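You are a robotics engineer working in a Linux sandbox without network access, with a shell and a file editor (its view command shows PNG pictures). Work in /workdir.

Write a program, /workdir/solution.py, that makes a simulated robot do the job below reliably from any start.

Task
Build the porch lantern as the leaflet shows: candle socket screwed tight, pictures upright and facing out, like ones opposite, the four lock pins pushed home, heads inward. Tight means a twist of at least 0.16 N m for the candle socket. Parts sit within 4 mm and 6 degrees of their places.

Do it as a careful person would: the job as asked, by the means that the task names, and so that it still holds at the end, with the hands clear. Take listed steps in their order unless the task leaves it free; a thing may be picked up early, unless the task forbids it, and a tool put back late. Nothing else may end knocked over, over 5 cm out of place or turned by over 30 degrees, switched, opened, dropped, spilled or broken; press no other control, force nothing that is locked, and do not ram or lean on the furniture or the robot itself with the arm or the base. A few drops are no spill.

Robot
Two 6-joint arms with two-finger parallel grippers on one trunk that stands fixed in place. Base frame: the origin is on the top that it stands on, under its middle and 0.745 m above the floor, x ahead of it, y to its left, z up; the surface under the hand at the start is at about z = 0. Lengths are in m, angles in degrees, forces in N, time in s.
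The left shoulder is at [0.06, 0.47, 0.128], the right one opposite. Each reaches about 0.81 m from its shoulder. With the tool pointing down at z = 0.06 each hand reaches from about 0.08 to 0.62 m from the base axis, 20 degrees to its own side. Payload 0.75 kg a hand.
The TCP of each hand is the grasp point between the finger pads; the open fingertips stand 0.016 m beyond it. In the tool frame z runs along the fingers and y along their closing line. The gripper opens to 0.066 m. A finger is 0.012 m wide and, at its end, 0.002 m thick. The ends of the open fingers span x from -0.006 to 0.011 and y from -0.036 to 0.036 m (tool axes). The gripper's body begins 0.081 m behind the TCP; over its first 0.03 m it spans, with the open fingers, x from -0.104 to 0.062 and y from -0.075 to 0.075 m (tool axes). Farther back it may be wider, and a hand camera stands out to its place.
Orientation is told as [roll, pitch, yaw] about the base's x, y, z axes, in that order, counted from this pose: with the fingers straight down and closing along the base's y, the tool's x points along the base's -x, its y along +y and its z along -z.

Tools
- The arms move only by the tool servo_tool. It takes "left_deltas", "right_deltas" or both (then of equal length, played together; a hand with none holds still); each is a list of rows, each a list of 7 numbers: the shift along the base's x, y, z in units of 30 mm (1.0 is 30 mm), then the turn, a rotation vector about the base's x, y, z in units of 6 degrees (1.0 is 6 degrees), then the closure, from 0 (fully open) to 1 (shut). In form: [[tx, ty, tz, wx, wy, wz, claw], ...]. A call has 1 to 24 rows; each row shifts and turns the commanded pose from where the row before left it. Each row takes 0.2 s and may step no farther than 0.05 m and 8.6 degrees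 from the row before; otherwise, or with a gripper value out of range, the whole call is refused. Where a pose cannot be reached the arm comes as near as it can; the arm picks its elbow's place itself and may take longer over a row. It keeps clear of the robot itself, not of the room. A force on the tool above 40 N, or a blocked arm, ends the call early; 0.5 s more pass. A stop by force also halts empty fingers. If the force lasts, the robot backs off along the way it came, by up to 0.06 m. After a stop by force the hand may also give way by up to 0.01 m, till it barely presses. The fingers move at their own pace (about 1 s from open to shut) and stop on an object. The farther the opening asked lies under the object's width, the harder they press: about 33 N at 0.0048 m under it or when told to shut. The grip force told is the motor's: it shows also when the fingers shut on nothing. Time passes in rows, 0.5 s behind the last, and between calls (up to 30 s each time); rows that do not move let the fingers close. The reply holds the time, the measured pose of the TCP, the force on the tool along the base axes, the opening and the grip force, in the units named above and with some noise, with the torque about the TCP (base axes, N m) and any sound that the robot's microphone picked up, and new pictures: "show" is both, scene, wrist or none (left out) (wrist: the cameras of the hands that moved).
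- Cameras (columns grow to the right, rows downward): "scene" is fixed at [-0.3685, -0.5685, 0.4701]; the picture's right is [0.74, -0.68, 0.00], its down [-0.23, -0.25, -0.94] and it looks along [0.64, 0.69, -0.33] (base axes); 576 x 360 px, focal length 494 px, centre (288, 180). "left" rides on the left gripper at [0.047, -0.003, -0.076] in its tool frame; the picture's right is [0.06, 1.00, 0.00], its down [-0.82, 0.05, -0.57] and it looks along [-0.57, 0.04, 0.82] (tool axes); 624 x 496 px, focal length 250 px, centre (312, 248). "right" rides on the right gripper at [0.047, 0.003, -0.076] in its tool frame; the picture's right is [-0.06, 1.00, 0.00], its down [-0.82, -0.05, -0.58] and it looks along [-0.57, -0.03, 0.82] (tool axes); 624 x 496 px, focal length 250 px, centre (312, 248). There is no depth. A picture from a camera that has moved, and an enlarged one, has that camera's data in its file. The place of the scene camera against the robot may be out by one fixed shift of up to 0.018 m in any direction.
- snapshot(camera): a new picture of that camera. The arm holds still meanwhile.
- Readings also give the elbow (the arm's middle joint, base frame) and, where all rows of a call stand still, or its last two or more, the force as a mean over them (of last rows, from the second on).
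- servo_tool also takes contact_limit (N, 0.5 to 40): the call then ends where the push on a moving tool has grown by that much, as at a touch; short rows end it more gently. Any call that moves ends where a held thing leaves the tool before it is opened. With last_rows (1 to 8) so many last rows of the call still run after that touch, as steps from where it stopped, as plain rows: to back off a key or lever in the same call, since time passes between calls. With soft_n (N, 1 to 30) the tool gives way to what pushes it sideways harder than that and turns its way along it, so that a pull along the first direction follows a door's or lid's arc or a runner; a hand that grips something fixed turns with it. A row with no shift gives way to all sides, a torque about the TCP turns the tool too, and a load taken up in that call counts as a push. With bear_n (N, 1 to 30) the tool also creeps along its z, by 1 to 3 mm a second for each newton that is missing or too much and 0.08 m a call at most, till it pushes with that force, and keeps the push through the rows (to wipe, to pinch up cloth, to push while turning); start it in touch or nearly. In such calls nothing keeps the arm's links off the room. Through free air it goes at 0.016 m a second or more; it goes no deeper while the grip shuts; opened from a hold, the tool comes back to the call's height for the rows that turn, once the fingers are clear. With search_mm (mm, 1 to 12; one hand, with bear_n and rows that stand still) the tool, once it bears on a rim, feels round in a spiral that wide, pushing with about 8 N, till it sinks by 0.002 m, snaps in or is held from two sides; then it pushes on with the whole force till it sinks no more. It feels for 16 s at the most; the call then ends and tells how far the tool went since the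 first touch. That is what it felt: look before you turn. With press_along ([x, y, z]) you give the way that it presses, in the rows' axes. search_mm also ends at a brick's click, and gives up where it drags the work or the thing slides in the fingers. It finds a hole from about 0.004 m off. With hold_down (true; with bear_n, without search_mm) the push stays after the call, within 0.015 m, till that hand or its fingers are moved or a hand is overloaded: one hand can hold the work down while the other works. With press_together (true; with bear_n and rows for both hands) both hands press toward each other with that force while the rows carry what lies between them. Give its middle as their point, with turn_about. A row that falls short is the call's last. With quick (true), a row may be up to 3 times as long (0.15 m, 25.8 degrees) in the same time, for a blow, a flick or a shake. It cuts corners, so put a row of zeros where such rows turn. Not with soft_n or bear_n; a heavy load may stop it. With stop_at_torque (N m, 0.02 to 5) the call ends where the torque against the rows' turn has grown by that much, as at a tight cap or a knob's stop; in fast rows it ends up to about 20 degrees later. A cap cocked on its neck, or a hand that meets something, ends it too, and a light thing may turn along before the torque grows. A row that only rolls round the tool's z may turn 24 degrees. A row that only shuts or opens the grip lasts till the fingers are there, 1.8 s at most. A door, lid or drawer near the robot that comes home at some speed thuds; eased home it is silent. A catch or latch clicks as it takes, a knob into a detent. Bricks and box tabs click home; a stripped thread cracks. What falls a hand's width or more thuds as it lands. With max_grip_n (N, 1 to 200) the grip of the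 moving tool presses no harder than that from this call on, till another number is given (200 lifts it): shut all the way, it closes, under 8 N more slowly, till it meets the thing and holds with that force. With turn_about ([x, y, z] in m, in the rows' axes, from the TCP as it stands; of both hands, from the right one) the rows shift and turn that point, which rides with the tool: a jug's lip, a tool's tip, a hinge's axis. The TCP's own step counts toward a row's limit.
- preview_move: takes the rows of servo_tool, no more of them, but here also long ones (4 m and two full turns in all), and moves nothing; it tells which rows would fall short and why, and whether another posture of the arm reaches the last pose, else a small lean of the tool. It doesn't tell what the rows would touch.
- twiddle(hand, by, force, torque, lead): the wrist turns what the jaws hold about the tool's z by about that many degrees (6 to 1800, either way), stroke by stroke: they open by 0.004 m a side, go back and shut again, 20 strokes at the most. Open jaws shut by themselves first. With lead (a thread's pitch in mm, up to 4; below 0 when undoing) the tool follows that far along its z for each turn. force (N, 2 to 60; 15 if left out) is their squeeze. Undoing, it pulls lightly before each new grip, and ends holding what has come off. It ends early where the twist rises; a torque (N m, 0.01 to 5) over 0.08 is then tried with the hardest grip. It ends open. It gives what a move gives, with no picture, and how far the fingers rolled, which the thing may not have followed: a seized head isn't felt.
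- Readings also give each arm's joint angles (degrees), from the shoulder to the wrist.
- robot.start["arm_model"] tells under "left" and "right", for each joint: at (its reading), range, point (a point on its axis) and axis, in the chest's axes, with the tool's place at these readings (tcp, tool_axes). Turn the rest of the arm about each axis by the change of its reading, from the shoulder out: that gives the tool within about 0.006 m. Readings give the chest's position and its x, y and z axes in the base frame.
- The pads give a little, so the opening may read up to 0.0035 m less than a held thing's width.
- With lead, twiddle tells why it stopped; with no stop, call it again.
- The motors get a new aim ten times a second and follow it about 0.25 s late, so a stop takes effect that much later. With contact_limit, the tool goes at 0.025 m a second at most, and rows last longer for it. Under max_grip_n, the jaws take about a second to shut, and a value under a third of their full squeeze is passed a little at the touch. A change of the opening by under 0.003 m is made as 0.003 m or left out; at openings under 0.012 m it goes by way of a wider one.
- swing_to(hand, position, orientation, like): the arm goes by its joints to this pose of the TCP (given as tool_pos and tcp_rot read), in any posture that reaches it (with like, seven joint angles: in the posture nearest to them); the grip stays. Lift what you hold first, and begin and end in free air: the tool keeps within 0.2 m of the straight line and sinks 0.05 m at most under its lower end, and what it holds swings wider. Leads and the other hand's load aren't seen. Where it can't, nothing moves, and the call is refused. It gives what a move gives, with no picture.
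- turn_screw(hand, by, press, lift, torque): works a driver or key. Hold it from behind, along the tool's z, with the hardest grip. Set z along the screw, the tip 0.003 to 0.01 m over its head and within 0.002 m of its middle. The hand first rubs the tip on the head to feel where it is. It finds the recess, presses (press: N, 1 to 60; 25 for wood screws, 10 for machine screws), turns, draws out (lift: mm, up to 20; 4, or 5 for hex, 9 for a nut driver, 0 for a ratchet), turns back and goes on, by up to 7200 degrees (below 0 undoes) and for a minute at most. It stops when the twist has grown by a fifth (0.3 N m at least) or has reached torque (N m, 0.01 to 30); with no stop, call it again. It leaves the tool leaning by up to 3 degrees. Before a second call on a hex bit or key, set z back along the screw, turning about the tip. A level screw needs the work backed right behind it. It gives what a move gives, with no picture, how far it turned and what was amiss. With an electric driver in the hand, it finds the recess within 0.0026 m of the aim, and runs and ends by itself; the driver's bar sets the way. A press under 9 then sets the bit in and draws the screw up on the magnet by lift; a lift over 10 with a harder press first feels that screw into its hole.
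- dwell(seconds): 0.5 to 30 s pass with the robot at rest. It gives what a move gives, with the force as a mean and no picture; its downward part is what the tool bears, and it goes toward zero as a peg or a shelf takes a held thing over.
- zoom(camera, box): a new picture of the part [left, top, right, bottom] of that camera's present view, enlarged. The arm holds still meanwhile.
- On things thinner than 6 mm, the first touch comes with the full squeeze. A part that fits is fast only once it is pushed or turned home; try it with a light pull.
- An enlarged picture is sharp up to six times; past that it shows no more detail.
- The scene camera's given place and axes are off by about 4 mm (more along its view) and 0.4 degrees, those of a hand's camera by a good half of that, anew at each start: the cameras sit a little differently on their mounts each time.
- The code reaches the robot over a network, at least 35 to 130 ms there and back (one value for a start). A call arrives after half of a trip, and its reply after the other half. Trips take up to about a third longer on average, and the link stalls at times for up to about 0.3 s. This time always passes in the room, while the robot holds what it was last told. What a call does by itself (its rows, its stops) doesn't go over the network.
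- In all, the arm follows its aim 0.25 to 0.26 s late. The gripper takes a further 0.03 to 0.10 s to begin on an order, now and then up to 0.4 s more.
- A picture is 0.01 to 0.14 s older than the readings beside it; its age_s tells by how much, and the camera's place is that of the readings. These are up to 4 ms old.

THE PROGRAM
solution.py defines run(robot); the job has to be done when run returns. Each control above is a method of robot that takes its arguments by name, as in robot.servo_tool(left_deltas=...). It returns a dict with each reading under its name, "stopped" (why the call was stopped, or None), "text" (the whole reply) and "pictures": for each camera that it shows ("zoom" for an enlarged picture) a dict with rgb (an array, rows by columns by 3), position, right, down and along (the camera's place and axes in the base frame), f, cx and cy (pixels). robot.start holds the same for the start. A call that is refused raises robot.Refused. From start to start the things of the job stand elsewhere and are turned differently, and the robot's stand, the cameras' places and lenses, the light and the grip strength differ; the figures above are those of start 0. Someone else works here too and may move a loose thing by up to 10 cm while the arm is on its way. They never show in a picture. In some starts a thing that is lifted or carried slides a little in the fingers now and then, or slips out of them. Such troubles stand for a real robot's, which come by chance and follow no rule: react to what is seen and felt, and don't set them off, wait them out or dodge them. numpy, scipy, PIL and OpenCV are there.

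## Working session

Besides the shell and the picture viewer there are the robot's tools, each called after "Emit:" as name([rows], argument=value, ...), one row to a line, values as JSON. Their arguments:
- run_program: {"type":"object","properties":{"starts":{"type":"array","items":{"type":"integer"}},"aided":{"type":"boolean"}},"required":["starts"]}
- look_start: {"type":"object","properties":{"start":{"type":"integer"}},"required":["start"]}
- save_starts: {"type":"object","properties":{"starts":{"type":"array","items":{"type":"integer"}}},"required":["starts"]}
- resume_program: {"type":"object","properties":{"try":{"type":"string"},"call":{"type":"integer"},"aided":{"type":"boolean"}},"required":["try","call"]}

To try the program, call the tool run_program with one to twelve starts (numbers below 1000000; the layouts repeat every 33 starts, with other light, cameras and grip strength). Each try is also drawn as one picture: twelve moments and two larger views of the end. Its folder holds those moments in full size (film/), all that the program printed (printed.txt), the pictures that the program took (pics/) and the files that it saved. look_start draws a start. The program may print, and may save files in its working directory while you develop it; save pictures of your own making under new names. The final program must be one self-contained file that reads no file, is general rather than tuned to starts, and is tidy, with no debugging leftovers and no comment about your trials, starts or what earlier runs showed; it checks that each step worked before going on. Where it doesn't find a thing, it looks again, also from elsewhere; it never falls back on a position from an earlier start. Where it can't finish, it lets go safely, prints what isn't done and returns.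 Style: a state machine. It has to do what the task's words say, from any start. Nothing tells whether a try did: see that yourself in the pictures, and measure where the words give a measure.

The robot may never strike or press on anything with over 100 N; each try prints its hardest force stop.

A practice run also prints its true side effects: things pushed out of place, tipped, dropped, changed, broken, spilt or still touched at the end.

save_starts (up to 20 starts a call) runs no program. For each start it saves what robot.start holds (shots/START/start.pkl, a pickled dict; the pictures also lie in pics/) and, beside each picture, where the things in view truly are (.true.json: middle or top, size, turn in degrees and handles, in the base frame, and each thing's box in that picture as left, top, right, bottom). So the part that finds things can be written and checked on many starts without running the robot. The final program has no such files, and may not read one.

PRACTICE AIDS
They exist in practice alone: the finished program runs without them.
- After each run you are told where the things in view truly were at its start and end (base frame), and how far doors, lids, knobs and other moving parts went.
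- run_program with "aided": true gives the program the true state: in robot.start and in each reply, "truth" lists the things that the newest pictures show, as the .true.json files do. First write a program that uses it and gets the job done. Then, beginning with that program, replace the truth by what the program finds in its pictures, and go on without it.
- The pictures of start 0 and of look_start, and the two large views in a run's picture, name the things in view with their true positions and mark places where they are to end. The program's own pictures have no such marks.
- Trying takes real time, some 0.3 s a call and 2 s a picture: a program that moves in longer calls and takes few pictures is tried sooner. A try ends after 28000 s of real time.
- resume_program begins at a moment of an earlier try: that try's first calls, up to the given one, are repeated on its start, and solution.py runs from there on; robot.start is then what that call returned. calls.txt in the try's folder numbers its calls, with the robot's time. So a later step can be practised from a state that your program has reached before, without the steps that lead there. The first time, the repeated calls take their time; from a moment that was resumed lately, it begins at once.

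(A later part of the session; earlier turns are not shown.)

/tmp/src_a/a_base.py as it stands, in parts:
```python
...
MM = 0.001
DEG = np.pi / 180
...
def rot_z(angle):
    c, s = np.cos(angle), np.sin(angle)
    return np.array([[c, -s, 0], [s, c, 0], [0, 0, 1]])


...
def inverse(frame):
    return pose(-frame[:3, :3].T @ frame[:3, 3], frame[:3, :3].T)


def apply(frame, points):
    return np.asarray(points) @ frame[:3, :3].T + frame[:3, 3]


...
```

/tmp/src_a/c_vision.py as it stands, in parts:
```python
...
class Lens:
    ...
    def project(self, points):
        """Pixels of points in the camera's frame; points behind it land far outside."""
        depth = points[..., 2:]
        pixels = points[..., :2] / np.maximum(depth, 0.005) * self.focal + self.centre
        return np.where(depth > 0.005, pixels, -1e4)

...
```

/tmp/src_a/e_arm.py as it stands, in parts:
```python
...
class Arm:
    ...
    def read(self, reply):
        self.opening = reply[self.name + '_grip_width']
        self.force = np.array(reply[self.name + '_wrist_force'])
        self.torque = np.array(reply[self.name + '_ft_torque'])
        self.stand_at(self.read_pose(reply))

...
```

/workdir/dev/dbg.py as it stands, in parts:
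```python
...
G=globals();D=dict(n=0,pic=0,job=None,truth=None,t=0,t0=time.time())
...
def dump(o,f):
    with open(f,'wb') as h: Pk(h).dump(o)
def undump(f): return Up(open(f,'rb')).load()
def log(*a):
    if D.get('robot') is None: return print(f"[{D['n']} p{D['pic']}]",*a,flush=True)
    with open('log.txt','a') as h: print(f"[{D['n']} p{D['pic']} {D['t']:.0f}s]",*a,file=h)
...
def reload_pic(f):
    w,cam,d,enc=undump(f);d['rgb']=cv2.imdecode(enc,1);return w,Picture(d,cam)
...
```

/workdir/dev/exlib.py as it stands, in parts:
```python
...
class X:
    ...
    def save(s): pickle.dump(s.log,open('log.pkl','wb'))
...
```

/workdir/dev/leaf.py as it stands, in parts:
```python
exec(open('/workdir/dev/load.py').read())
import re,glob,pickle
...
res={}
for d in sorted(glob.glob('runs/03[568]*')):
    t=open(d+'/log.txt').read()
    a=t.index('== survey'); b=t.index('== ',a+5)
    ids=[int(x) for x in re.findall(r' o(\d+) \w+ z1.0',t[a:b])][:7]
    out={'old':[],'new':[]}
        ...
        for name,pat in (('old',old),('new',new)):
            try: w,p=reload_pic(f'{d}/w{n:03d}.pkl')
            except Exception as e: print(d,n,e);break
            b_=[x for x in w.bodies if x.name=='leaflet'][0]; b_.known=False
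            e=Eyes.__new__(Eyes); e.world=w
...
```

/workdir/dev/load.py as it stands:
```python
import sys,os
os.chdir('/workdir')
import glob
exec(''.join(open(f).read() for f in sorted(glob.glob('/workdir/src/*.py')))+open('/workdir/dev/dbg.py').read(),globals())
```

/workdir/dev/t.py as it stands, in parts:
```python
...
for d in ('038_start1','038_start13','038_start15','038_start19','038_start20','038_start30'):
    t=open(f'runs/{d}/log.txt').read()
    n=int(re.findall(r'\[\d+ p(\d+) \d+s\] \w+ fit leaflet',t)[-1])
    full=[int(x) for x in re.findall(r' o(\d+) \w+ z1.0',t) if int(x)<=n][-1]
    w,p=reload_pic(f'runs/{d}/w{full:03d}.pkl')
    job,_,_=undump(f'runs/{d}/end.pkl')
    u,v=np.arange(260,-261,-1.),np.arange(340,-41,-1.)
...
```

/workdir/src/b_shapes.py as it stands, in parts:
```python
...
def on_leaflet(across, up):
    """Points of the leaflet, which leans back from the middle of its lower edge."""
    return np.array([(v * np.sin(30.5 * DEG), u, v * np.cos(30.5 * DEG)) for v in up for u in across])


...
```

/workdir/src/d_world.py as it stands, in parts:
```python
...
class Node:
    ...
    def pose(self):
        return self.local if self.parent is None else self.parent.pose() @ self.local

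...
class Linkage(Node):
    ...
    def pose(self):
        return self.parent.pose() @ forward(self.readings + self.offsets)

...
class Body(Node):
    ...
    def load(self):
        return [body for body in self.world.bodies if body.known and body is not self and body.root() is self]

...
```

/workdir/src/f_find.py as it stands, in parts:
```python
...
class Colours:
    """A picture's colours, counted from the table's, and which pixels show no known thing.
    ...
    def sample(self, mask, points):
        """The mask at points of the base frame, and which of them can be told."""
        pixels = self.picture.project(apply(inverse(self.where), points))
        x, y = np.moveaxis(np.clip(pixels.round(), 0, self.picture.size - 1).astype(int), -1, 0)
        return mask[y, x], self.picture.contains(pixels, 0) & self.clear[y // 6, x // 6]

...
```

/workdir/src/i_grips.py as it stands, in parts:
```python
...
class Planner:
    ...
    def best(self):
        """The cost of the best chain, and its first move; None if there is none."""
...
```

```bash
cd /workdir; sed -i "s/b_.known=False$/b_.known=False; b_.failures=collections.Counter()/" dev/leaf.py; OMP_NUM_THREADS=1 timeout 560 python dev/leaf.py
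```

```text
035_start12 12
   old - x x x - - x
   new - 609,109:0.78/37:0.62 x - - - -
035_start13 13
   old x 541,-8:0.91/24:0.79 x x
   new - 540,-8:0.91/24:0.80 538,-6:0.90/44:0.84 542,-26:0.94/14:0.86
035_start14 14
   old x 562,105:0.81/26:0.78 x x
   new x 560,12:0.86/36:0.78 x -
035_start16 16
   old x x x - - 546,111:0.84/37:0.76
   new x 548,119:0.76/63:0.71 551,292:0.59/36:0.52 - - 546,111:0.84/37:0.76
035_start18 18
   old 608,164:0.87/19:0.64 - x x x 608,115:0.81/18:0.28 434,686:0.63/20:0.19
   new 608,165:0.87/19:0.64 - - - - 607,160:0.97/3:1.00 -
035_start2 2
   old x 604,106:0.90/22:0.72 x x x - x
   new - 604,106:0.90/22:0.72 602,113:0.81/45:0.74 - - - -
035_start21 21
   old 550,48:0.76/23:0.64 - - 542,-223:0.62/18:0.68
   new x - - -
035_start25 25
   old x - - 555,144:0.96/21:0.95
   new - - - 554,144:0.96/21:0.95
035_start29 29
   old 599,144:0.63/20:0.19 - x - x 596,42:0.90/22:0.81
   new 600,50:0.93/20:0.81 - x - - 596,42:0.90/22:0.81
035_start3 3
   old - 591,10:0.74/15:0.45 - x - 591,194:0.62/20:0.10 x
   new - 590,67:0.62/28:0.12 - - - 592,149:0.63/13:0.00 x
035_start5 5
   old x x x x x x -
   new x x x - - - -
035_start7 7
   old - x - x - x -
   new - 539,12:0.76/39:0.54 - - - 541,-10:0.98/17:0.97 -
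036_start110 11
   old - x x 568,147:0.82/50:0.73
   new - x - 568,147:0.82/50:0.73
036_start147 15
   old x x - x
   new x x - -
036_start182 17
   old x - - x - x x
   new - - - 546,8:0.77/37:0.82 - - -
036_start218 20
   old - - x x x 496,116:0.84/31:0.94
   new - - - 491,110:0.72/39:0.65 494,117:0.75/35:0.68 496,116:0.84/31:0.94
036_start253 22
   old - 526,0:0.88/63:0.86 621,163:0.62/23:0.85 x x x -
   new - 524,-10:0.80/65:0.73 x - - 528,79:0.91/22:0.82 -
036_start287 23
   old x x 584,74:0.80/37:0.58 - x x 584,64:0.93/26:0.89
   new - - 584,74:0.80/37:0.57 - - x 584,64:0.93/26:0.89
036_start321 24
   old 539,26:0.88/33:0.83 - - x - - -
   new 539,26:0.88/33:0.83 - - - - - -
036_start41 8
   old x - - - - - x
   new x - - - - - 553,88:0.97/25:0.95
036_start45 12
   old - - 610,28:0.58/25:0.22 x x 610,123:0.83/25:0.74
   new - - 608,108:0.67/43:0.45 - - x
036_start64 31
   old x x 546,130:0.64/21:0.14 x - - -
   new x x 546,130:0.64/21:0.13 539,36:0.92/37:0.88 - - -
036_start76 10
   old 529,87:0.83/34:0.67 x x x - - x
   new 539,100:0.66/34:0.46 - 533,83:0.78/23:0.59 - - - x
036_start98 32
   old - x 596,141:0.77/29:0.62 x 599,146:0.90/47:0.85 601,223:0.59/49:0.66 -
   new - 594,150:0.88/34:0.79 596,142:0.78/30:0.66 - 597,139:0.91/47:0.88 594,142:0.94/43:0.91 -
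038_start0 0
   old x - - x x x 560,-40:0.64/28:0.28
   new x - - x x - 561,47:0.97/27:0.94
038_start1 1
   old - - - x 586,91:0.81/27:0.76 -
   new - - - - 585,106:0.93/24:0.89 -
038_start13 13
   old - x x 541,-16:0.85/22:0.67
   new - 541,-11:0.91/41:0.80 - x
038_start15 15
   old x x - x
   new 535,67:0.86/44:0.73 x - -
038_start19 19
   old - - x - x - x
   new - - - - x - x
038_start20 20
   old - - - x - 498,109:0.90/53:0.82 -
   new - - - x - x -
038_start25 25
   old - x x x x x -
   new - 550,-414:0.59/35:0.40 - - - - -
038_start30 30
   old - x - - x x 507,3:0.86/40:0.80
   new - 506,19:0.85/48:0.74 - - 506,70:0.60/20:0.07 x 507,3:0.86/41:0.81
038_start4 4
   old - x - x - - 592,133:0.89/15:0.68
   new - x - - - - 592,132:0.89/15:0.68
038_start5 5
   old x - 591,183:0.63/33:0.71 -
   new - - 512,60:0.80/28:0.85 -
038_start6 6
   old - 686,264:0.59/17:0.69 - - x 542,-433:0.58/21:0.65
   new - 593,146:0.88/21:0.69 - - - -
038_start9 9
   old - - 596,134:0.61/23:0.31 600,202:0.97/18:0.93 - x -
   new - - 600,219:0.74/35:0.57 600,203:0.96/18:0.93 - x -
```

```bash
cd /workdir; cat > dev/leaf2.py <<'E'
exec(open('/workdir/dev/load.py').read())
import re,glob,pickle
G['log']=lambda *a:None
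imw=cv2.imwrite
cv2.imwrite=lambda *a:None
# template
T=[]
for d in ('038_start15','038_start30','038_start13'):
    t=open(f'runs/{d}/log.txt').read()
    n=int(re.findall(r'\[\d+ p(\d+) \d+s\] \w+ fit leaflet',t)[-1])
    full=[int(x) for x in re.findall(r' o(\d+) \w+ z1.0',t) if int(x)<=n][-1]
    w,p=reload_pic(f'runs/{d}/w{full:03d}.pkl')
    job,_,_=undump(f'runs/{d}/end.pkl')
    u,v=np.arange(209.5,-210,-1.),np.arange(299.5,0,-1.)
    P=apply(job.leaflet.pose(),on_leaflet(u,v)*MM)
    px=p.project(apply(inverse(p.camera.pose()),P)).reshape(len(v),len(u),2).astype(np.float32)
    g=cv2.remap(p.rgb.mean(2).astype(np.float32),px[...,0],px[...,1],cv2.INTER_LINEAR)
    T.append(g/np.percentile(g,85))
T=np.median(T,axis=0); T=cv2.resize(T,(21,15),interpolation=cv2.INTER_AREA)
print('\n'.join(''.join(str(int(np.clip(x*9.5,0,9))) for x in r) for r in T))
pts=on_leaflet(np.arange(200,-201,-20),np.arange(290,0,-20))*MM; tv=T.ravel()
np.save('/tmp/leafT.npy',T)
poses=np.array(list(itertools.product(np.arange(0.44,0.68,0.01),np.arange(-0.15,0.35,0.01))))
def ncc(w,p):
    c=Colours(w,p); g=cv2.GaussianBlur(p.rgb.mean(2).astype(np.float32),(0,0),1.5); best=[]
    for yaw in np.arange(-8,9,2)*DEG:
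        P=np.c_[poses,np.zeros(len(poses))][:,None]+pts@rot_z(yaw).T
        val,told=c.sample(g,P); n=told.sum(1)+1e-6
        a=(val-((val*told).sum(1)/n)[:,None])*told; b=(tv-((tv*told).sum(1)/n)[:,None])*told
        r=(a*b).sum(1)/np.sqrt((a*a).sum(1)*(b*b).sum(1)+1e-6)
        s=r*np.sqrt(n/len(pts)); i=s.argmax(); best.append((s[i],r[i],n[i]/len(pts),*poses[i],yaw))
    return max(best)
R={}
for d in sorted(glob.glob('runs/03[568]*')):
    t=open(d+'/log.txt').read()
    a=t.index('== survey'); b=t.index('== ',a+5)
    ids=[int(x) for x in re.findall(r' o(\d+) \w+ z1.0',t[a:b])][:7]
    out=[]
    for n in ids:
        w,p=reload_pic(f'{d}/w{n:03d}.pkl')
        b_=[x for x in w.bodies if x.name=='leaflet'][0]; b_.known=False
        s,r,sh,x,y,yaw=ncc(w,p); R[d,n]=(s,r,sh,x,y,yaw)
        out.append('%d,%d,%d:%.2f/%.1f'%(x*1e3,y*1e3,yaw/DEG,r,sh) if s>0.3 else '-')
    print(d[5:],int(d.split('start')[1])%33,*out,flush=True)
pickle.dump(R,open('/tmp/leafR.pkl','wb'))
E
OMP_NUM_THREADS=1 timeout 570 python dev/leaf2.py
```

```text
877778877777999999999
898678867898799889979
898779877988898889989
999999999999998999679
964788599979976794459
722375467555875794469
986864447657854584458
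888865558999886898789
688678865887899988888
888888788988875788888
866684358545732362237
754485467445733362226
754475557555622362236
744674467546886876667
776777677767777777777
035_start12 12 - 610,110,0:0.95/1.0 - - - 610,100,0:0.94/0.2 610,100,2:0.93/0.4
035_start13 13 540,-9,0:0.91/0.5 540,-9,-2:0.94/0.9 530,-9,-2:0.89/0.6 540,-9,-4:0.95/0.6
035_start14 14 560,20,0:0.95/0.6 560,10,0:0.92/1.0 560,20,-4:0.87/0.6 -
035_start16 16 550,120,0:0.95/0.6 550,120,0:0.88/0.6 550,130,0:0.94/0.8 560,110,6:0.90/0.2 550,110,0:0.93/0.5 550,100,0:0.92/0.9
035_start18 18 610,160,2:0.96/0.7 - 610,170,2:0.94/0.1 - 600,160,0:0.93/0.2 600,160,2:0.95/0.8 -
035_start2 2 610,110,-2:0.95/0.4 600,100,2:0.92/0.8 600,110,0:0.95/1.0 - 500,340,4:0.47/0.6 - 590,110,-4:0.94/0.2
035_start21 21 550,50,0:0.94/0.7 540,40,0:0.89/0.4 - 550,30,0:0.96/0.3
035_start25 25 550,150,-2:0.91/0.1 - 550,150,0:0.90/0.3 550,140,0:0.93/0.9
035_start29 29 600,50,0:0.93/0.7 600,50,-4:0.92/0.2 590,50,0:0.94/0.7 590,40,0:0.93/0.4 590,50,0:0.91/0.1 590,40,0:0.94/0.9
035_start3 3 - 590,100,0:0.95/0.8 - 590,90,0:0.95/0.6 - 590,90,2:0.92/0.7 590,90,0:0.96/0.5
035_start5 5 510,50,4:0.95/0.3 510,50,2:0.92/0.5 520,50,6:0.96/0.4 510,50,4:0.88/0.3 510,50,2:0.92/0.5 - 510,50,2:0.96/0.2
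035_start7 7 540,0,-2:0.94/0.2 540,10,-2:0.94/1.0 - - 540,0,0:0.92/0.3 540,-9,-2:0.94/0.5 540,0,0:0.89/0.1
036_start110 11 560,160,-6:0.94/0.2 570,160,-4:0.95/0.5 570,150,-4:0.91/0.4 570,150,-6:0.92/1.0
036_start147 15 530,70,0:0.91/0.6 530,70,0:0.96/0.6 - 530,60,2:0.92/0.1
036_start182 17 540,10,0:0.91/0.5 - - 550,0,0:0.80/1.0 540,10,-2:0.91/0.2 540,10,0:0.90/0.5 540,10,-2:0.92/0.3
036_start218 20 500,120,-6:0.93/0.3 500,120,-6:0.94/0.4 500,130,-4:0.94/0.4 490,120,-4:0.95/1.0 490,120,-4:0.94/0.8 500,110,-4:0.92/0.9
036_start253 22 520,-9,-2:0.77/0.4 520,-9,0:0.92/0.7 520,-9,-2:0.91/0.8 510,320,4:0.43/0.5 520,-9,-2:0.94/0.5 520,-9,-2:0.92/0.8 -
036_start287 23 580,70,2:0.95/0.3 580,70,0:0.92/0.4 580,70,2:0.95/1.0 - 580,70,0:0.92/0.6 580,70,2:0.92/0.5 580,70,0:0.96/0.9
036_start321 24 540,30,0:0.93/0.9 540,30,0:0.93/0.1 - - 550,30,4:0.87/0.1 540,30,0:0.97/0.3 -
036_start41 8 550,100,4:0.94/0.5 550,90,6:0.92/0.3 550,90,6:0.96/0.1 - 550,340,0:0.49/0.4 - 550,90,6:0.97/0.6
036_start45 12 - 610,100,0:0.87/0.1 610,110,2:0.94/0.9 510,340,0:0.46/0.5 610,110,-2:0.94/0.5 610,110,0:0.96/0.7
036_start64 31 540,40,0:0.91/0.6 540,50,-2:0.95/0.6 540,40,-2:0.94/0.6 540,40,-4:0.94/1.0 - 600,300,-6:0.64/0.3 -
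036_start76 10 530,90,0:0.92/0.9 520,70,2:0.84/0.3 530,80,2:0.93/0.8 530,80,2:0.93/0.2 - 530,80,4:0.92/0.1 440,320,8:0.45/0.6
036_start98 32 - 590,140,0:0.95/0.9 600,140,-2:0.89/0.7 590,140,-2:0.92/0.2 590,140,0:0.92/0.7 590,140,0:0.92/0.8 -
038_start0 0 560,60,0:0.97/0.5 560,50,-2:0.88/0.5 - 560,50,-2:0.91/0.1 440,310,0:0.50/0.4 570,50,4:0.90/0.2 560,50,0:0.93/0.7
038_start1 1 - 590,110,-6:0.95/0.2 590,110,-6:0.95/0.2 - 580,110,-2:0.91/0.7 -
038_start13 13 540,-9,-4:0.95/0.2 540,-9,-4:0.93/0.6 540,-9,-2:0.92/0.4 540,-19,-2:0.91/0.7
038_start15 15 530,60,2:0.95/1.0 - 540,60,-4:0.92/0.3 530,60,0:0.93/0.2
038_start19 19 - 600,230,0:0.96/0.2 590,220,0:0.91/0.4 - 590,220,0:0.89/0.2 590,220,0:0.90/0.5 600,210,2:0.94/0.6
038_start20 20 500,120,-6:0.92/0.3 500,130,-8:0.86/0.1 - 500,120,-6:0.85/0.6 - 500,120,-4:0.82/0.7 510,120,2:0.89/0.1
038_start25 25 - 560,150,-4:0.92/0.3 550,140,0:0.93/0.3 560,140,2:0.92/0.3 550,140,0:0.95/0.2 550,140,0:0.93/0.2 -
038_start30 30 - 500,10,4:0.88/1.0 510,10,2:0.83/0.5 - 510,10,4:0.96/0.7 510,10,6:0.90/0.6 510,0,4:0.91/1.0
038_start4 4 - 590,140,-4:0.96/0.7 590,130,-4:0.91/0.6 590,130,-4:0.90/0.2 - - 590,130,-4:0.95/0.9
038_start5 5 510,50,2:0.93/0.2 510,50,2:0.93/0.3 510,50,4:0.94/0.9 680,160,-4:0.69/0.2
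038_start6 6 - 590,140,2:0.96/0.7 - - - 440,220,-8:0.48/0.6
038_start9 9 - 600,220,-6:0.93/0.1 600,220,-2:0.96/1.0 600,200,-2:0.96/0.7 600,210,-4:0.92/0.2 600,210,-4:0.91/0.4 -
```

```bash
cd /workdir; cat dev/ed.py; cat src/a_base.py | sed -n 1,60p; grep -n "leaflet\|LEAFLET\|paper\|yaws" src/*.py dev/sim.py dev/fake.py
```

```text
def sub(f,a,b):
    f='/workdir/'+(f if '/' in f else 'src/'+f);s=open(f).read(); assert s.count(a)==1,(f,s.count(a),a); open(f,'w').write(s.replace(a,b))
def between(f,a,b,new):
    f='/workdir/'+(f if '/' in f else 'src/'+f);s=open(f).read(); assert s.count(a)==1,(f,s.count(a),a); i=s.index(a);j=s.index(b,i+1) if b else len(s); open(f,'w').write(s[:i]+new+s[j:])
"""Builds the porch lantern with two arms.

The program keeps one estimate of both arms' calibration and of the pose of every part, and
improves it by fitting edge models of the parts to each picture. A state machine works through
the leaflet; every state checks its result by sight and touch before the next one begins.
"""
import collections
import contextlib
import itertools

import cv2
import numpy as np
from scipy.sparse.csgraph import dijkstra
from scipy.spatial import ConvexHull
from scipy.spatial.transform import Rotation

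MM = 0.001
DEG = np.pi / 180
UP = np.array([0.0, 0.0, 1.0])
TOOL_DOWN = np.diag([-1.0, 1.0, -1.0])
RANDOM = np.random.default_rng(0)
norm = np.linalg.norm


class StepFailed(Exception):
    """A step did not give the result that it was meant to give."""


class Refusal(StepFailed):
    """The robot did not take a call, and nothing moved."""


# ---------------------------------------------------------------- poses

def rot_x(angle):
    c, s = np.cos(angle), np.sin(angle)
    return np.array([[1, 0, 0], [0, c, -s], [0, s, c]])


def rot_y(angle):
    c, s = np.cos(angle), np.sin(angle)
    return np.array([[c, 0, s], [0, 1, 0], [-s, 0, c]])


def rot_z(angle):
    c, s = np.cos(angle), np.sin(angle)
    return np.array([[c, -s, 0], [s, c, 0], [0, 0, 1]])


def turn(vector):
    """Rotation matrix of a rotation vector."""
    return cv2.Rodrigues(np.array(vector, float))[0]


def turn_vector(matrix):
    """Rotation vector of a rotation or a pose."""
    return Rotation.from_matrix(matrix[:3, :3]).as_rotvec()


def pose(position=(0, 0, 0), rotation=None):
src/a_base.py:5:the leaflet; every state checks its result by sight and touch before the next one begins.
src/b_shapes.py:205:def on_leaflet(across, up):
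src/b_shapes.py:206:    """Points of the leaflet, which leans back from the middle of its lower edge."""
src/b_shapes.py:210:def leaflet_shape(half=212, height=306):
src/b_shapes.py:211:    sheet = on_leaflet((-half, half), (0, height))
src/b_shapes.py:217:SOCKET, CANDLE, PIN, LEAFLET = socket_shape(), candle_shape(), pin_shape(), leaflet_shape()
src/f_find.py:15:    'paper': ((0.05, 1.3), (-0.42, -0.13), (-0.48, -0.16)),
src/f_find.py:37:                 yaws=None):
src/f_find.py:44:        self.yaws = np.arange(count) * 2 * np.pi / max(symmetry, 1) / count if yaws is None else yaws
src/f_find.py:81:    Pattern('leaflet', LEAFLET, 'paper', [on_leaflet((0, -100, 100, -200, 200), (10, 50, 130, 200, 290))],
src/f_find.py:82:            [lattice([-14], np.arange(-200, 201, 50), [0]), on_leaflet((-228, 228), (0, 15, 30))],
src/f_find.py:83:            10, 0.5, yaws=np.arange(-24, 25, 3) * DEG),
src/f_find.py:156:        for yaw in pattern.yaws:
src/h_eyes.py:49:        bodies = [body for body in self.world.bodies if body.known and body.shape is not LEAFLET]
src/z_job.py:33:        self.leaflet = add('leaflet', LEAFLET)
src/z_job.py:103:            wanted = [body for body in wanted if body is not self.leaflet]
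src/z_job.py:120:        missing = [body for body in wanted if not body.known and body is not self.leaflet]
src/z_job.py:238:        """The parts and the seats of the first step of the leaflet that is not done."""
dev/sim.py:78:    job.leaflet.put(None,pose((max(.56,max(b.corners()[:,0].max() for b in job.world.bodies if b.known and -.14<b.middle()[1]<.3)+.045),.08,0)),S)
dev/fake.py:22:    job.leaflet.put(None,pose((max(.56,max(b.corners()[:,0].max() for b in job.world.bodies if b.known and -.14<b.middle()[1]<.3)+.045),.08,0)),S)
```

```bash
cd /workdir; cat src/i_grips.py
```

```text
# ---------------------------------------------------------------- grips and seats

PINCH = np.array([2.5, 0, 10]) * MM
LOOSE, SPARE = 8 * MM, 14 * MM
GRIPPED = spread([1.5, 0.9, 1.5], [1, 1.5, 1])
SLIDING = spread([4, 1.2, 4], [2, 5, 2])
LEANS = (0, 8, 16, 24, 32, 40, 48, 56, -8, -16, -24, -32, -40)
SQUARE = (0, 90, 180, 270)
ROUND = tuple(range(0, 360, 30))


class Grip:
    """The tool's pose in a part's frame when the fingers pinch a point of it.

    A grip over a part's corners is wider by up to its `skew`, and only serves to bring the part elsewhere.
    """

    def __init__(self, point, heading, lean, width, cost=0.0, pinch=PINCH, skew=0):
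        rotation = tool_rotation(heading * DEG, lean * DEG)
        self.pose = pose(np.array(point) * MM - rotation @ pinch, rotation)
        self.lean, self.width, self.skew = lean, width * MM, skew * MM
        self.loose, self.wide = (min(self.width + self.skew + spare, WIDEST) for spare in (LOOSE, SPARE))
        self.cost = cost + 0.6 * (lean / 60) ** 2 + 0.25 * (lean < 0)

    def suits(self, shape):
        points = apply(inverse(self.pose), shape.skin)
        return PALM.distance(points).min() > 6 * MM and all(
            FINGER.distance(apply(inverse(finger), points)).min() > MM
            for finger in finger_poses(self.loose))


def low_point(lean, gap):
    """Height of the pinch at which the finger tips keep a gap over the ground."""
    return gap + 6 * (np.cos(lean * DEG) + abs(np.sin(lean * DEG)))


def all_grips():
    grips = {
        BASE: [Grip((0, 0, BASE_TOP + low_point(lean, 1.5)), heading, lean, 8) for heading in ROUND for lean in LEANS],
        SOCKET: [Grip((0, 0, 23), heading, lean, 42, pinch=PINCH * (0, 0, 1))
                 for heading in ROUND for lean in LEANS + (64, 72)],
        CANDLE: [Grip((0, 0, 41), heading, lean, 34) for heading in ROUND for lean in LEANS + (68, 80, 92)],
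        POST: [Grip((0, 0, height), heading, lean, 22, cost) for heading in SQUARE for lean in LEANS + (64,)
               for height, cost in ((126, 0), (105, 0.1), (80, 0.2))],
        PANEL: [Grip((x, 0, PANEL_HEIGHT - 7), heading, lean, 5, abs(x) / 90) for heading in (0, 180)
                for lean in LEANS + (64, 72, 80, -48, -56) for x in (0, -17, 17, -34, 34)],
        FRAME: [Grip((0, 0, low_point(lean, 2.5)), heading, lean, 24) for heading in (0, 180) for lean in LEANS],
        PIN: [Grip((x, 0, low_point(lean, 3.5)), heading, lean, 12, cost) for heading in (0, 180)
              for lean in LEANS for x, cost in ((-7.5, 0), (-10.5, 0.4))],
    }
    grips[POST] += [Grip(rot_z(heading * DEG) @ (-2, 0, height), heading, lean, 22, 0.3) for heading in SQUARE
                    for lean in (76, 90, 106) for height in (120, 80)]
    grips[PIN] += [Grip((-6.9, 0, low_point(lean, 7.5)), heading, lean, 14, 0.3)
                   for heading in (90, 270) for lean in LEANS]
    grips[PANEL] += [Grip((side * 47, 0, height), 90 + side * 90, lean, 5, 0.2) for side in (-1, 1)
                     for height in (130, 100, 65) for lean in (30, 45, 60, 75, 90)]
    grips[PIN] += [Grip((-6.9, 0, low_point(lean, 7.5)), heading + askew, lean, 12, 1.2, skew=7)
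                   for heading in SQUARE for askew in (-28, 28) for lean in LEANS[::2]]
    return {shape: [grip for grip in found if grip.suits(shape)] for shape, found in grips.items()}


GRIPS = all_grips()


def take_in_hand(body, arm, grip):
    """Notes that the fingers hold a part; their pads centre and square it, but let it slide between them."""
    pads = grip.pose @ pose(PINCH)
    offset = difference(arm.pose() @ pose(PINCH), body.pose() @ pads) * (1, 0, 1, 0, 1, 0)
    axes = adjoint(pads)
    body.put(arm.tool, arm.pose() @ pose(PINCH) @ small_pose(offset) @ inverse(pads),
             *(axes @ covariance @ axes.T for covariance in (GRIPPED, SLIDING)))
    arm.held, arm.grip, body.twins = body, grip, []


class Seat:
    """A place for a part: its pose on a parent, and the way in.

    The part first touches `depth` before it is home. Each pair holds a point of the part, a mate,
    and the point of the mate that the first one has to meet there.
    """

    def __init__(self, parent, local, depth=0, pairs=(), play=1.0, way=-UP, lead_in=0):
        self.parent, self.local, self.way, self.body = parent, local, np.array(way, float), None
        self.depth, self.play, self.lead_in = depth * MM, play * MM, lead_in * MM
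        self.keys = np.array([key for key, _, _ in pairs], float).reshape(-1, 3) * MM
        self.mates = [mate for _, mate, _ in pairs]
        self.marks = np.array([mark for _, _, mark in pairs], float).reshape(-1, 3) * MM

    def home(self):
        return self.local if self.parent is None else self.parent.pose() @ self.local

    def targets(self):
        return np.array([apply(mate.pose(), mark) for mate, mark in zip(self.mates, self.marks)])

    def entry(self, gap):
        """The part's pose a gap before the first touch, in line with its mates as they stand."""
        where = self.home() @ pose(-self.way * self.depth)
        if self.mates:
            targets = apply(inverse(where), self.targets())
            keys, spans = self.keys - self.keys.mean(0), targets - targets.mean(0)
            twist = rot_z(np.arctan2(np.cross(keys, spans)[:, 2].sum(), (keys * spans).sum() + 1e-9))
            where = where @ pose(targets.mean(0) - twist @ self.keys.mean(0), twist)
        return where @ pose(-self.way * gap)

    def waiting(self):
        """The part's pose while it is lined up, clear of everything."""
        if self.way[2]:
            return self.entry(self.lead_in + HOVER)
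        return raised(self.entry(HOVER / 2), HOVER / 2)

    def path(self, gap):
        """Like `entry`, but past the first touch it leads over to the home pose."""
        if gap >= 0 or not self.depth:
            return self.entry(gap)
        return blend(self.entry(0), self.home(), -gap / self.depth)

    def across(self):
        return np.eye(3) - np.outer(self.way, self.way)

    def heading(self):
        return self.home()[:3, :3] @ self.way

    def shortfall(self, body):
        """How far a part still has to go along the way in."""
        return (self.home() - body.pose())[:3, 3] @ self.heading()

    def depth_doubt(self, body):
        """The standard deviation of the shortfall."""
        return np.sqrt(self.way @ body.world.doubt(self.parent, body)[:3, :3] @ self.way)

    def doubt(self, body):
        """The standard deviation of the sideways miss where it is largest, as a vector along that miss."""
        worst = np.zeros(3)
        for key, mate in zip(self.keys, self.mates):
            rows = self.across() @ adjoint(pose(-key))[:3]
            values, axes = np.linalg.eigh(rows @ body.world.doubt(mate, body) @ rows.T)
            worst = max(worst, axes[:, -1] * np.sqrt(values[-1]), key=norm)
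        return body.pose()[:3, :3] @ worst


def turned(angle, position):
    return pose(rotation=rot_z(angle * DEG)) @ pose(np.array(position) * MM)


def socket_seats(base):
    return [Seat(base, turned(yaw, (0, 0, BASE_TOP)), STUD_TOP - BASE_TOP,
                 [((0, 0, 0), base, (0, 0, STUD_TOP))], 0.8) for yaw in ROUND]


def candle_seats(socket):
    return [Seat(socket, turned(yaw, (0, 0, SOCKET_FLOOR)), SOCKET_HEIGHT - SOCKET_FLOOR,
                 [((0, 0, 0), socket, (0, 0, SOCKET_HEIGHT))], 1.2) for yaw in ROUND]


def post_seat(base, corner):
    return Seat(base, turned(90 * corner, (-PITCH, -PITCH, BASE_TOP)), POST_FOOT,
                [((0, 0, -POST_FOOT), base, (*CORNERS[corner], BASE_TOP))], 1.0)


def panel_seat(base, posts, side):
    pairs = [((-PANEL_HALF_WIDTH, 0, 0), posts[side], (7, 0, POST_BODY)),
             ((PANEL_HALF_WIDTH, 0, 0), posts[(side + 1) % 4], (0, 7, POST_BODY))]
    return Seat(base, turned(90 * side, (0, -PITCH, BASE_TOP)), POST_BODY, pairs, 0.6,
                lead_in=POST_TOP - POST_BODY)


def frame_seat(base, posts, quarter):
    pairs = [((*corner, 0), posts[(index + quarter) % 4], (0, 0, POST_TOP))
             for index, corner in enumerate(CORNERS)]
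    return Seat(base, turned(90 * quarter, (0, 0, BASE_TOP + POST_BODY)), POST_TOP - POST_BODY, pairs, 1.0)


def pin_seat(post):
    floor = POST_BODY + FRAME_THICKNESS
    return Seat(post, turned(180, (-6, 0, floor)), 26, [((26, 0, 3), post, (6, 0, floor + 3.6))], 0.7,
                (1, 0, 0))


# ---------------------------------------------------------------- choosing the way to move a part

HOVER = 16 * MM
STANDOFF = 25 * MM
SHORT_STOPS = {PANEL: np.arange(0, 60, 8) * MM, PIN: np.array([0, 12, 17]) * MM}
HAND_GAP = 25 * MM
RELAY_COST = 0.6
FAILURE_COST = 2.0
PINCHED = 25.8 * MM
EASY_REACH = 0.56
LONGEST_DRAG = 0.11
FEWEST_GRIPS = 8


class Pinch(Grip):
    """A grip on the head of a started pin and on the far side of its tenon."""

    def __init__(self, heading, lean, out):
        super().__init__((out / MM / 2 - 0.9, 0, low_point(lean, 8.5)), heading, lean, (PINCHED + out) / MM)


class Move:
    """One arm's share in bringing a part on: its grip, and the seat where it lets go.

    The hand opens `short` before the part is home, or once the hand of the move `then` has it.
    """

    def __init__(self, body, arm, grip, seat=None, short=0.0, then=None):
        self.body, self.arm, self.grip, self.seat = body, arm, grip, seat
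        self.short, self.then = short, then


def strain(arm, tools):
    """Cost of reaching a series of tool poses; infinite where one is out of reach."""
    tools = np.array(tools)
    least = arm.room(arm.joints_for(tools)).min(0)
    cost = 2 * np.maximum(0, 1 - least / (14 * DEG)) ** 2 + norm(tools[0][..., :3, 3] - arm.nominal[:3, 3], axis=-1)
    return np.where(least > 0.5 * DEG, cost, np.inf)[()]


def crowding(room, stations):
    """Cost of the narrowest gap round the hand at a series of tool poses, each with its opening."""
    least = FAR
    for tool, opening in stations:
        least = min(least, room.clearance(room.arm.joints_for(tool), opening))
        if least < 2.5 * MM:
            return np.inf
    return max(0, 1 - least / (12 * MM))


def drawn_back(tool, distance=STANDOFF):
    return tool @ pose(-UP * distance)


def take_cost(room, grip, where, lift):
    """Cost of gripping a part at a pose and lifting it."""
    tool, opening = where @ grip.pose, grip.wide
    cost = strain(room.arm, [tool, drawn_back(tool), raised(tool, lift)])
    return cost + crowding(room, [(tool, opening), (drawn_back(tool), opening)]) if cost < np.inf else cost


def cheapest(options):
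    return min(options, key=lambda option: option[0])


def nearest_arm(arms, point):
    return min(arms, key=lambda arm: norm(arm.nominal[:3, 3] - point))


def hand_gap(first, second):
    """The room between two hands on one part."""
    hands = [[(grip.pose @ finger, FINGER) for finger in finger_poses(grip.wide)] + [(grip.pose, PALM)]
             for grip in (first, second)]
    return min(shape.distance(apply(inverse(where) @ frame, other.skin)).min()
               for (where, shape), (frame, other) in itertools.product(*hands))


class Planner:
    """Finds the chain of grips that brings one of some like parts into one of some seats.

    A hold is an arm with a grip. Tall parts change holds in the air, the others on the table.
    After failures, some noise on the costs makes the next try a different one.
    """

    def __init__(self, world, bodies, seats, noise=0.0):
        self.world, self.bodies, self.seats, self.shape = world, bodies, seats, bodies[0].shape
        self.holds, self.noise = list(itertools.product(world.arms, GRIPS[self.shape])), noise
        self.awkwardness = np.array([grip.cost for _, grip in self.holds]) + noise * RANDOM.random(len(self.holds))
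        self.rooms = {(arm, body): Room(arm, [body, *world.arms], slack=7 * MM)
                      for arm in world.arms for body in bodies}
        self.in_air = self.shape in (POST, PANEL)
        self.shorts = SHORT_STOPS.get(self.shape, np.zeros(1))

    def leave_cost(self, arm, grip, seat, shorts, via):
        """Cost of moving a part from a pose into its seat, and how early the hand best lets go."""
        home, opening, best = seat.home(), grip.loose, (np.inf, 0.0)
        if seat.parent and (grip.skew or self.shape is SOCKET and grip.lean):
            return best
        effort = strain(arm, [via @ grip.pose, home @ grip.pose, drawn_back(home @ grip.pose)])
        for short in shorts:
            cost, tool = effort + short / (30 * MM), home @ pose(-seat.way * short) @ grip.pose
            if cost < best[0]:
                cost += crowding(self.rooms[arm, self.bodies[0]], [
                    (tool, opening), (tool, grip.width), (drawn_back(tool), opening), (via @ grip.pose, opening)])
                best = min(best, (cost, short))
        return best

    def beginning(self, arm, grip):
        """The cheapest way to get a part into a hold: its cost and the part."""
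        for holder in self.world.arms:
            if holder.held:
                return 0.0 if holder is arm and holder.grip is grip else np.inf, holder.held
        return cheapest((take_cost(self.rooms[arm, body], grip, body.pose(), body.sunk + HOVER)
                         + FAILURE_COST * body.failures[arm, grip], body) for body in self.bodies)

    def endings(self, seat):
        """For each hold the cost of going on into a seat, how early the hand lets go, and the seat."""
        shorts, waiting = self.shorts, seat.waiting()
        if self.shape is PIN and not (seat.parent and self.finish(seat, shorts[-1])):
            shorts = shorts[:1]
        return [(*self.leave_cost(arm, grip, seat, shorts, waiting), seat) for arm, grip in self.holds]

    def finish(self, seat, out):
        """The best move for a part that stands some way out of its seat, or None."""
        out = max(out, 0)
        body, where, options = self.bodies[0], seat.home() @ pose(-seat.way * out), [(np.inf, None)]
        for (arm, grip), awkwardness in zip(self.holds, self.awkwardness):
            cost = take_cost(self.rooms[arm, body], grip, where, 0.0) + awkwardness \
                + FAILURE_COST * body.failures[arm, grip]
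            if cost < cheapest(options)[0]:
                more, short = self.leave_cost(arm, grip, seat, self.shorts[self.shorts < max(out - LOOSE, MM)], where)
                options.append((cost + more, Move(body, arm, grip, seat, short)))
        for arm, heading, lean in itertools.product(self.world.arms, (90, 270), LEANS) if self.shape is PIN else ():
            grip = Pinch(heading, lean, out)
            cost = take_cost(self.rooms[arm, body], grip, where, 0.0) + grip.cost + self.noise * RANDOM.random()
            options.append((cost, Move(body, arm, grip, seat)))
        return cheapest(options)[1]

    def relay_places(self):
        """Poses of the part at which it can change holds."""
        if self.in_air:
            turns = [rot_z(yaw * DEG) @ rot_y(tilt * DEG) for yaw in range(0, 360, 15) for tilt in (0, 25, -25, 50, -50)]
            return np.array([pose(spot - rotation @ self.shape.centre, rotation) for rotation in turns
                             for spot in lattice((0.18, 0.26, 0.34), (-0.12, 0, 0.12), (0.17, 0.24, 0.31))])
        spots = free_spots(self.rooms[self.world.arms[0], self.bodies[0]], self.shape.radius)
        return np.array([pose(spot, rot_z(yaw * DEG)) for spot in spots for yaw in ROUND]).reshape(-1, 4, 4)

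    def relay_costs(self, places):
        """The cost of each hold at each place, and the least cost of changing from each hold to each."""
        reach = np.array([strain(arm, [places @ grip.pose, drawn_back(places @ grip.pose, 2 * STANDOFF)])
                          for arm, grip in self.holds], np.float32)
        reach += 0.3 * (1 - places[:, 2, 2])
        changes = np.array([(reach[:, row < np.inf] + row[row < np.inf]).min(1, initial=np.inf) for row in reach])
        if self.in_air:
            sides = np.array([arm.side for arm, _ in self.holds])
            changes[sides[:, None] == sides] = np.inf
            for point, least in (((0, 0, 0.01), 0.055), ((0, 0, -0.12), 0.2)):
                points = np.array([apply(grip.pose, point) for _, grip in self.holds])
                changes[norm(points[:, None] - points, axis=2) < least] = np.inf
        return reach, changes / 2 + RELAY_COST

    def relay_fits(self, body, where, giving, taking):
        """Whether both holds have room at a place."""
        if not self.in_air:
            return sum(take_cost(self.rooms[arm, body], grip, where, HOVER) for arm, grip in (giving, taking)) < 3.5
        (giver, first), (taker, second) = giving, taking
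        joints = giver.joints_for(where @ first.pose)
        if self.rooms[giver, body].clearance(joints, first.width, (self.shape, inverse(first.pose))) < 22 * MM:
            return False
        room = Room(taker, [body, *self.world.arms], giver.solids(joints, first.width))
        return all(room.clearance(taker.joints_for(drawn_back(where @ second.pose, back)),
                                  second.wide) > 18 * MM for back in (0, 2 * STANDOFF))

    def relay_place(self, body, places, reach, first, second):
        """A place with room for the change between two holds, or None."""
        giving, taking = self.holds[first], self.holds[second]
        if self.in_air and hand_gap(giving[1], taking[1]) < HAND_GAP:
            return None
        costs = reach[first] + reach[second]
        ranked = np.argsort(costs)[:min((costs < np.inf).sum(), 150)]
        tried = np.unique((np.linspace(0, 1, 14) ** 2 * (len(ranked) - 1)).astype(int))
        return next((place for place in places[ranked[tried]] if self.relay_fits(body, place, giving, taking)), None)

    def relayed_chain(self, costs, starts):
        """The cheapest chain whose changes of hold all have a place: its holds, its cost and those places."""
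        places, found = self.relay_places(), {}
        reach, changes = self.relay_costs(places)
        costs = costs.copy()
        costs[2:, 2:] = changes + self.awkwardness
        for _ in range(600):
            chain, cost = cheapest_chain(costs)
            holds = [node - 2 for node in chain[1:-1]]
            for pair in zip(holds, holds[1:]):
                if pair not in found:
                    found[pair] = self.relay_place(starts[holds[0]][1], places, reach, *pair)
                if found[pair] is None:
                    costs[pair[0] + 2, pair[1] + 2] = np.inf
                    break
            else:
                return cost, holds, found
        return np.inf, [], found

    def best(self):
        """The cost of the best chain, and its first move; None if there is none."""
        starts = [self.beginning(*hold) for hold in self.holds]
        ends = [cheapest(options) for options in zip(*map(self.endings, self.seats))]
        costs = np.full((len(self.holds) + 2,) * 2, np.inf)
        costs[0, 2:] = [start[0] for start in starts] + self.awkwardness
        costs[2:, 1] = [end[0] for end in ends]
        chain, cost = cheapest_chain(costs)
        holds, places = [node - 2 for node in chain[1:-1]], {}
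        if cost > costs[0].min() + costs[:, 1].min() + RELAY_COST + 0.4:
            cost, holds, places = cheapest([(cost, holds, places), self.relayed_chain(costs, starts)])
        if not holds:
            return cost, None
        body, (_, short, seat) = starts[holds[0]][1], ends[holds[0]]
        if len(holds) == 1:
            return cost, Move(body, *self.holds[holds[0]], seat, short)
        then = Move(body, *self.holds[holds[1]]) if self.in_air else None
        return cost, Move(body, *self.holds[holds[0]], Seat(None, places[holds[0], holds[1]]), then=then)


def free_spots(room, radius):
    """Places on the table with room for a thing of some size."""
    low = room.cloud[room.cloud[:, 2] < 0.2, :2]
    return [spot for spot in lattice(np.arange(0.12, 0.5, 0.04), np.arange(-0.28, 0.5, 0.04), [0])
            if norm(low - spot[:2], axis=1).min() > radius + 0.03]


def set_down(arm):
    """Lowers what a hand holds to a free place on the table, as nearly upright as may be."""
    body, room = arm.held, Room(arm)
    spots = sorted(free_spots(room, min(body.shape.radius, 0.06)), key=lambda spot: norm(spot - body.middle()))
    for tilt, spot, yaw in itertools.product((0, 45, -45, 90, -90), spots, ROUND):
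        rotation = rot_z(yaw * DEG) @ rot_x(tilt * DEG)
        height = HOVER - (body.shape.corners @ rotation[2]).min()
        joints = arm.joints_for(pose(spot + UP * height, rotation) @ inverse(body.local))
        if arm.room(joints) > 5 * DEG and room.clearance(joints, load=(body.shape, body.local)) > TRAVEL_MARGIN:
            travel(arm, joints)
            arm.shift(-UP * (body.corners()[:, 2].min() + MM))
            return
    raise StepFailed(f'there is no place to set the {body.name} down')


def building_place(world, base, movable):
    """The pose, near the base's own, at which the arms reach all its corners; small things may have to make way."""
    shoulders = np.array([arm.nominal[:2, 3] for arm in world.arms])
    solids = world.solids([base, *world.arms])
    clouds = [apply(where, shape.skin) for where, shape, _ in solids]
    small = np.array([owner in movable for _, _, owner in solids])

    def gaps(shift):
        back = inverse(pose(shift) @ base.pose())
        return np.array([LANTERN.distance(apply(back, cloud)).min() for cloud in clouds])

    def farness(shift):
        corners = apply(pose(shift) @ base.pose(), rectangle(PITCH, PITCH, 0) * MM)[:, None, :2]
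        reaches = norm(corners - shoulders, axis=2)
        return max(reaches.min(1).max(), EASY_REACH) + 0.4 * max(reaches[:, 0].max() - EASY_REACH - 0.04, 0) \
            + 0.15 * norm(shift)
    heights = np.array([cloud[:, 2].max() for cloud in clouds])
    needed = np.minimum(gaps(np.zeros(3)) - 2 * MM, np.clip(heights / 3, 18 * MM, 60 * MM))
    best = (farness(np.zeros(3)) - 20 * MM, np.zeros(3))
    for shift in lattice(*[np.arange(-LONGEST_DRAG, LONGEST_DRAG, 0.01)] * 2, [0]):
        if 0.02 < norm(shift) < LONGEST_DRAG and farness(shift) < best[0]:
            barring = (gaps(shift) < needed) | (np.min([gaps(shift * k / 4) for k in (1, 2, 3)], 0) < 12 * MM)
            if not barring[~small].any():
                best = cheapest([best, (farness(shift) + 12 * MM * barring.sum(), shift)])
    return pose(best[1]) @ base.pose()


def plan_clearing(world, body, future, used_up):
    """A move that takes a small part from where future solids would hit it or shut it in; else None."""
    rooms = [Room(arm, [body, *used_up, *world.arms], future, 7 * MM) for arm in world.arms]

    def gap(where):
        return min(shape.distance(apply(inverse(frame) @ where, body.shape.skin)).min() for frame, shape in future)

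    def suits(where, count):
        costs = (take_cost(room, grip, where, HOVER) for room in rooms for grip in GRIPS[body.shape])
        return gap(where) > 10 * MM and len(list(itertools.islice(filter(np.isfinite, costs), count))) == count
    if gap(body.pose()) > 0.15 or suits(body.pose(), FEWEST_GRIPS):
        return None
    spots = free_spots(Room(world.arms[0], [body, *world.arms]), body.shape.radius + 0.02)
    spots.sort(key=lambda spot: abs(norm(spot - nearest_arm(world.arms, body.middle()).nominal[:3, 3]) - 0.42)
               - min(gap(pose(spot)), 0.14))
    places = (pose(spot, rot_z(yaw * DEG)) for spot in spots for yaw in (0, 60, 120, 180, 240, 300))
    roomy = (place for place in places if suits(place, 2 * FEWEST_GRIPS))
    seats = [Seat(None, place) for place in itertools.islice(roomy, 6)]
    return Planner(world, [body], seats).best()[1] if seats else None


def plan_move(world, bodies, seats, noise):
    """The next move for some like parts; far seats come first, since filled near ones bar the way."""
    groups = [seats]
    if bodies[0].shape in (POST, PIN):
        arm = nearest_arm(world.arms, np.mean([seat.home()[:3, 3] for seat in seats], 0) + bodies[0].middle())
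        groups = [[seat] for seat in sorted(seats, key=lambda seat: -norm((seat.home() - arm.nominal)[:3, 3]))]
    moves = (Planner(world, bodies, group, noise).best()[1] for group in groups)
    return next(filter(None, moves), None)
```

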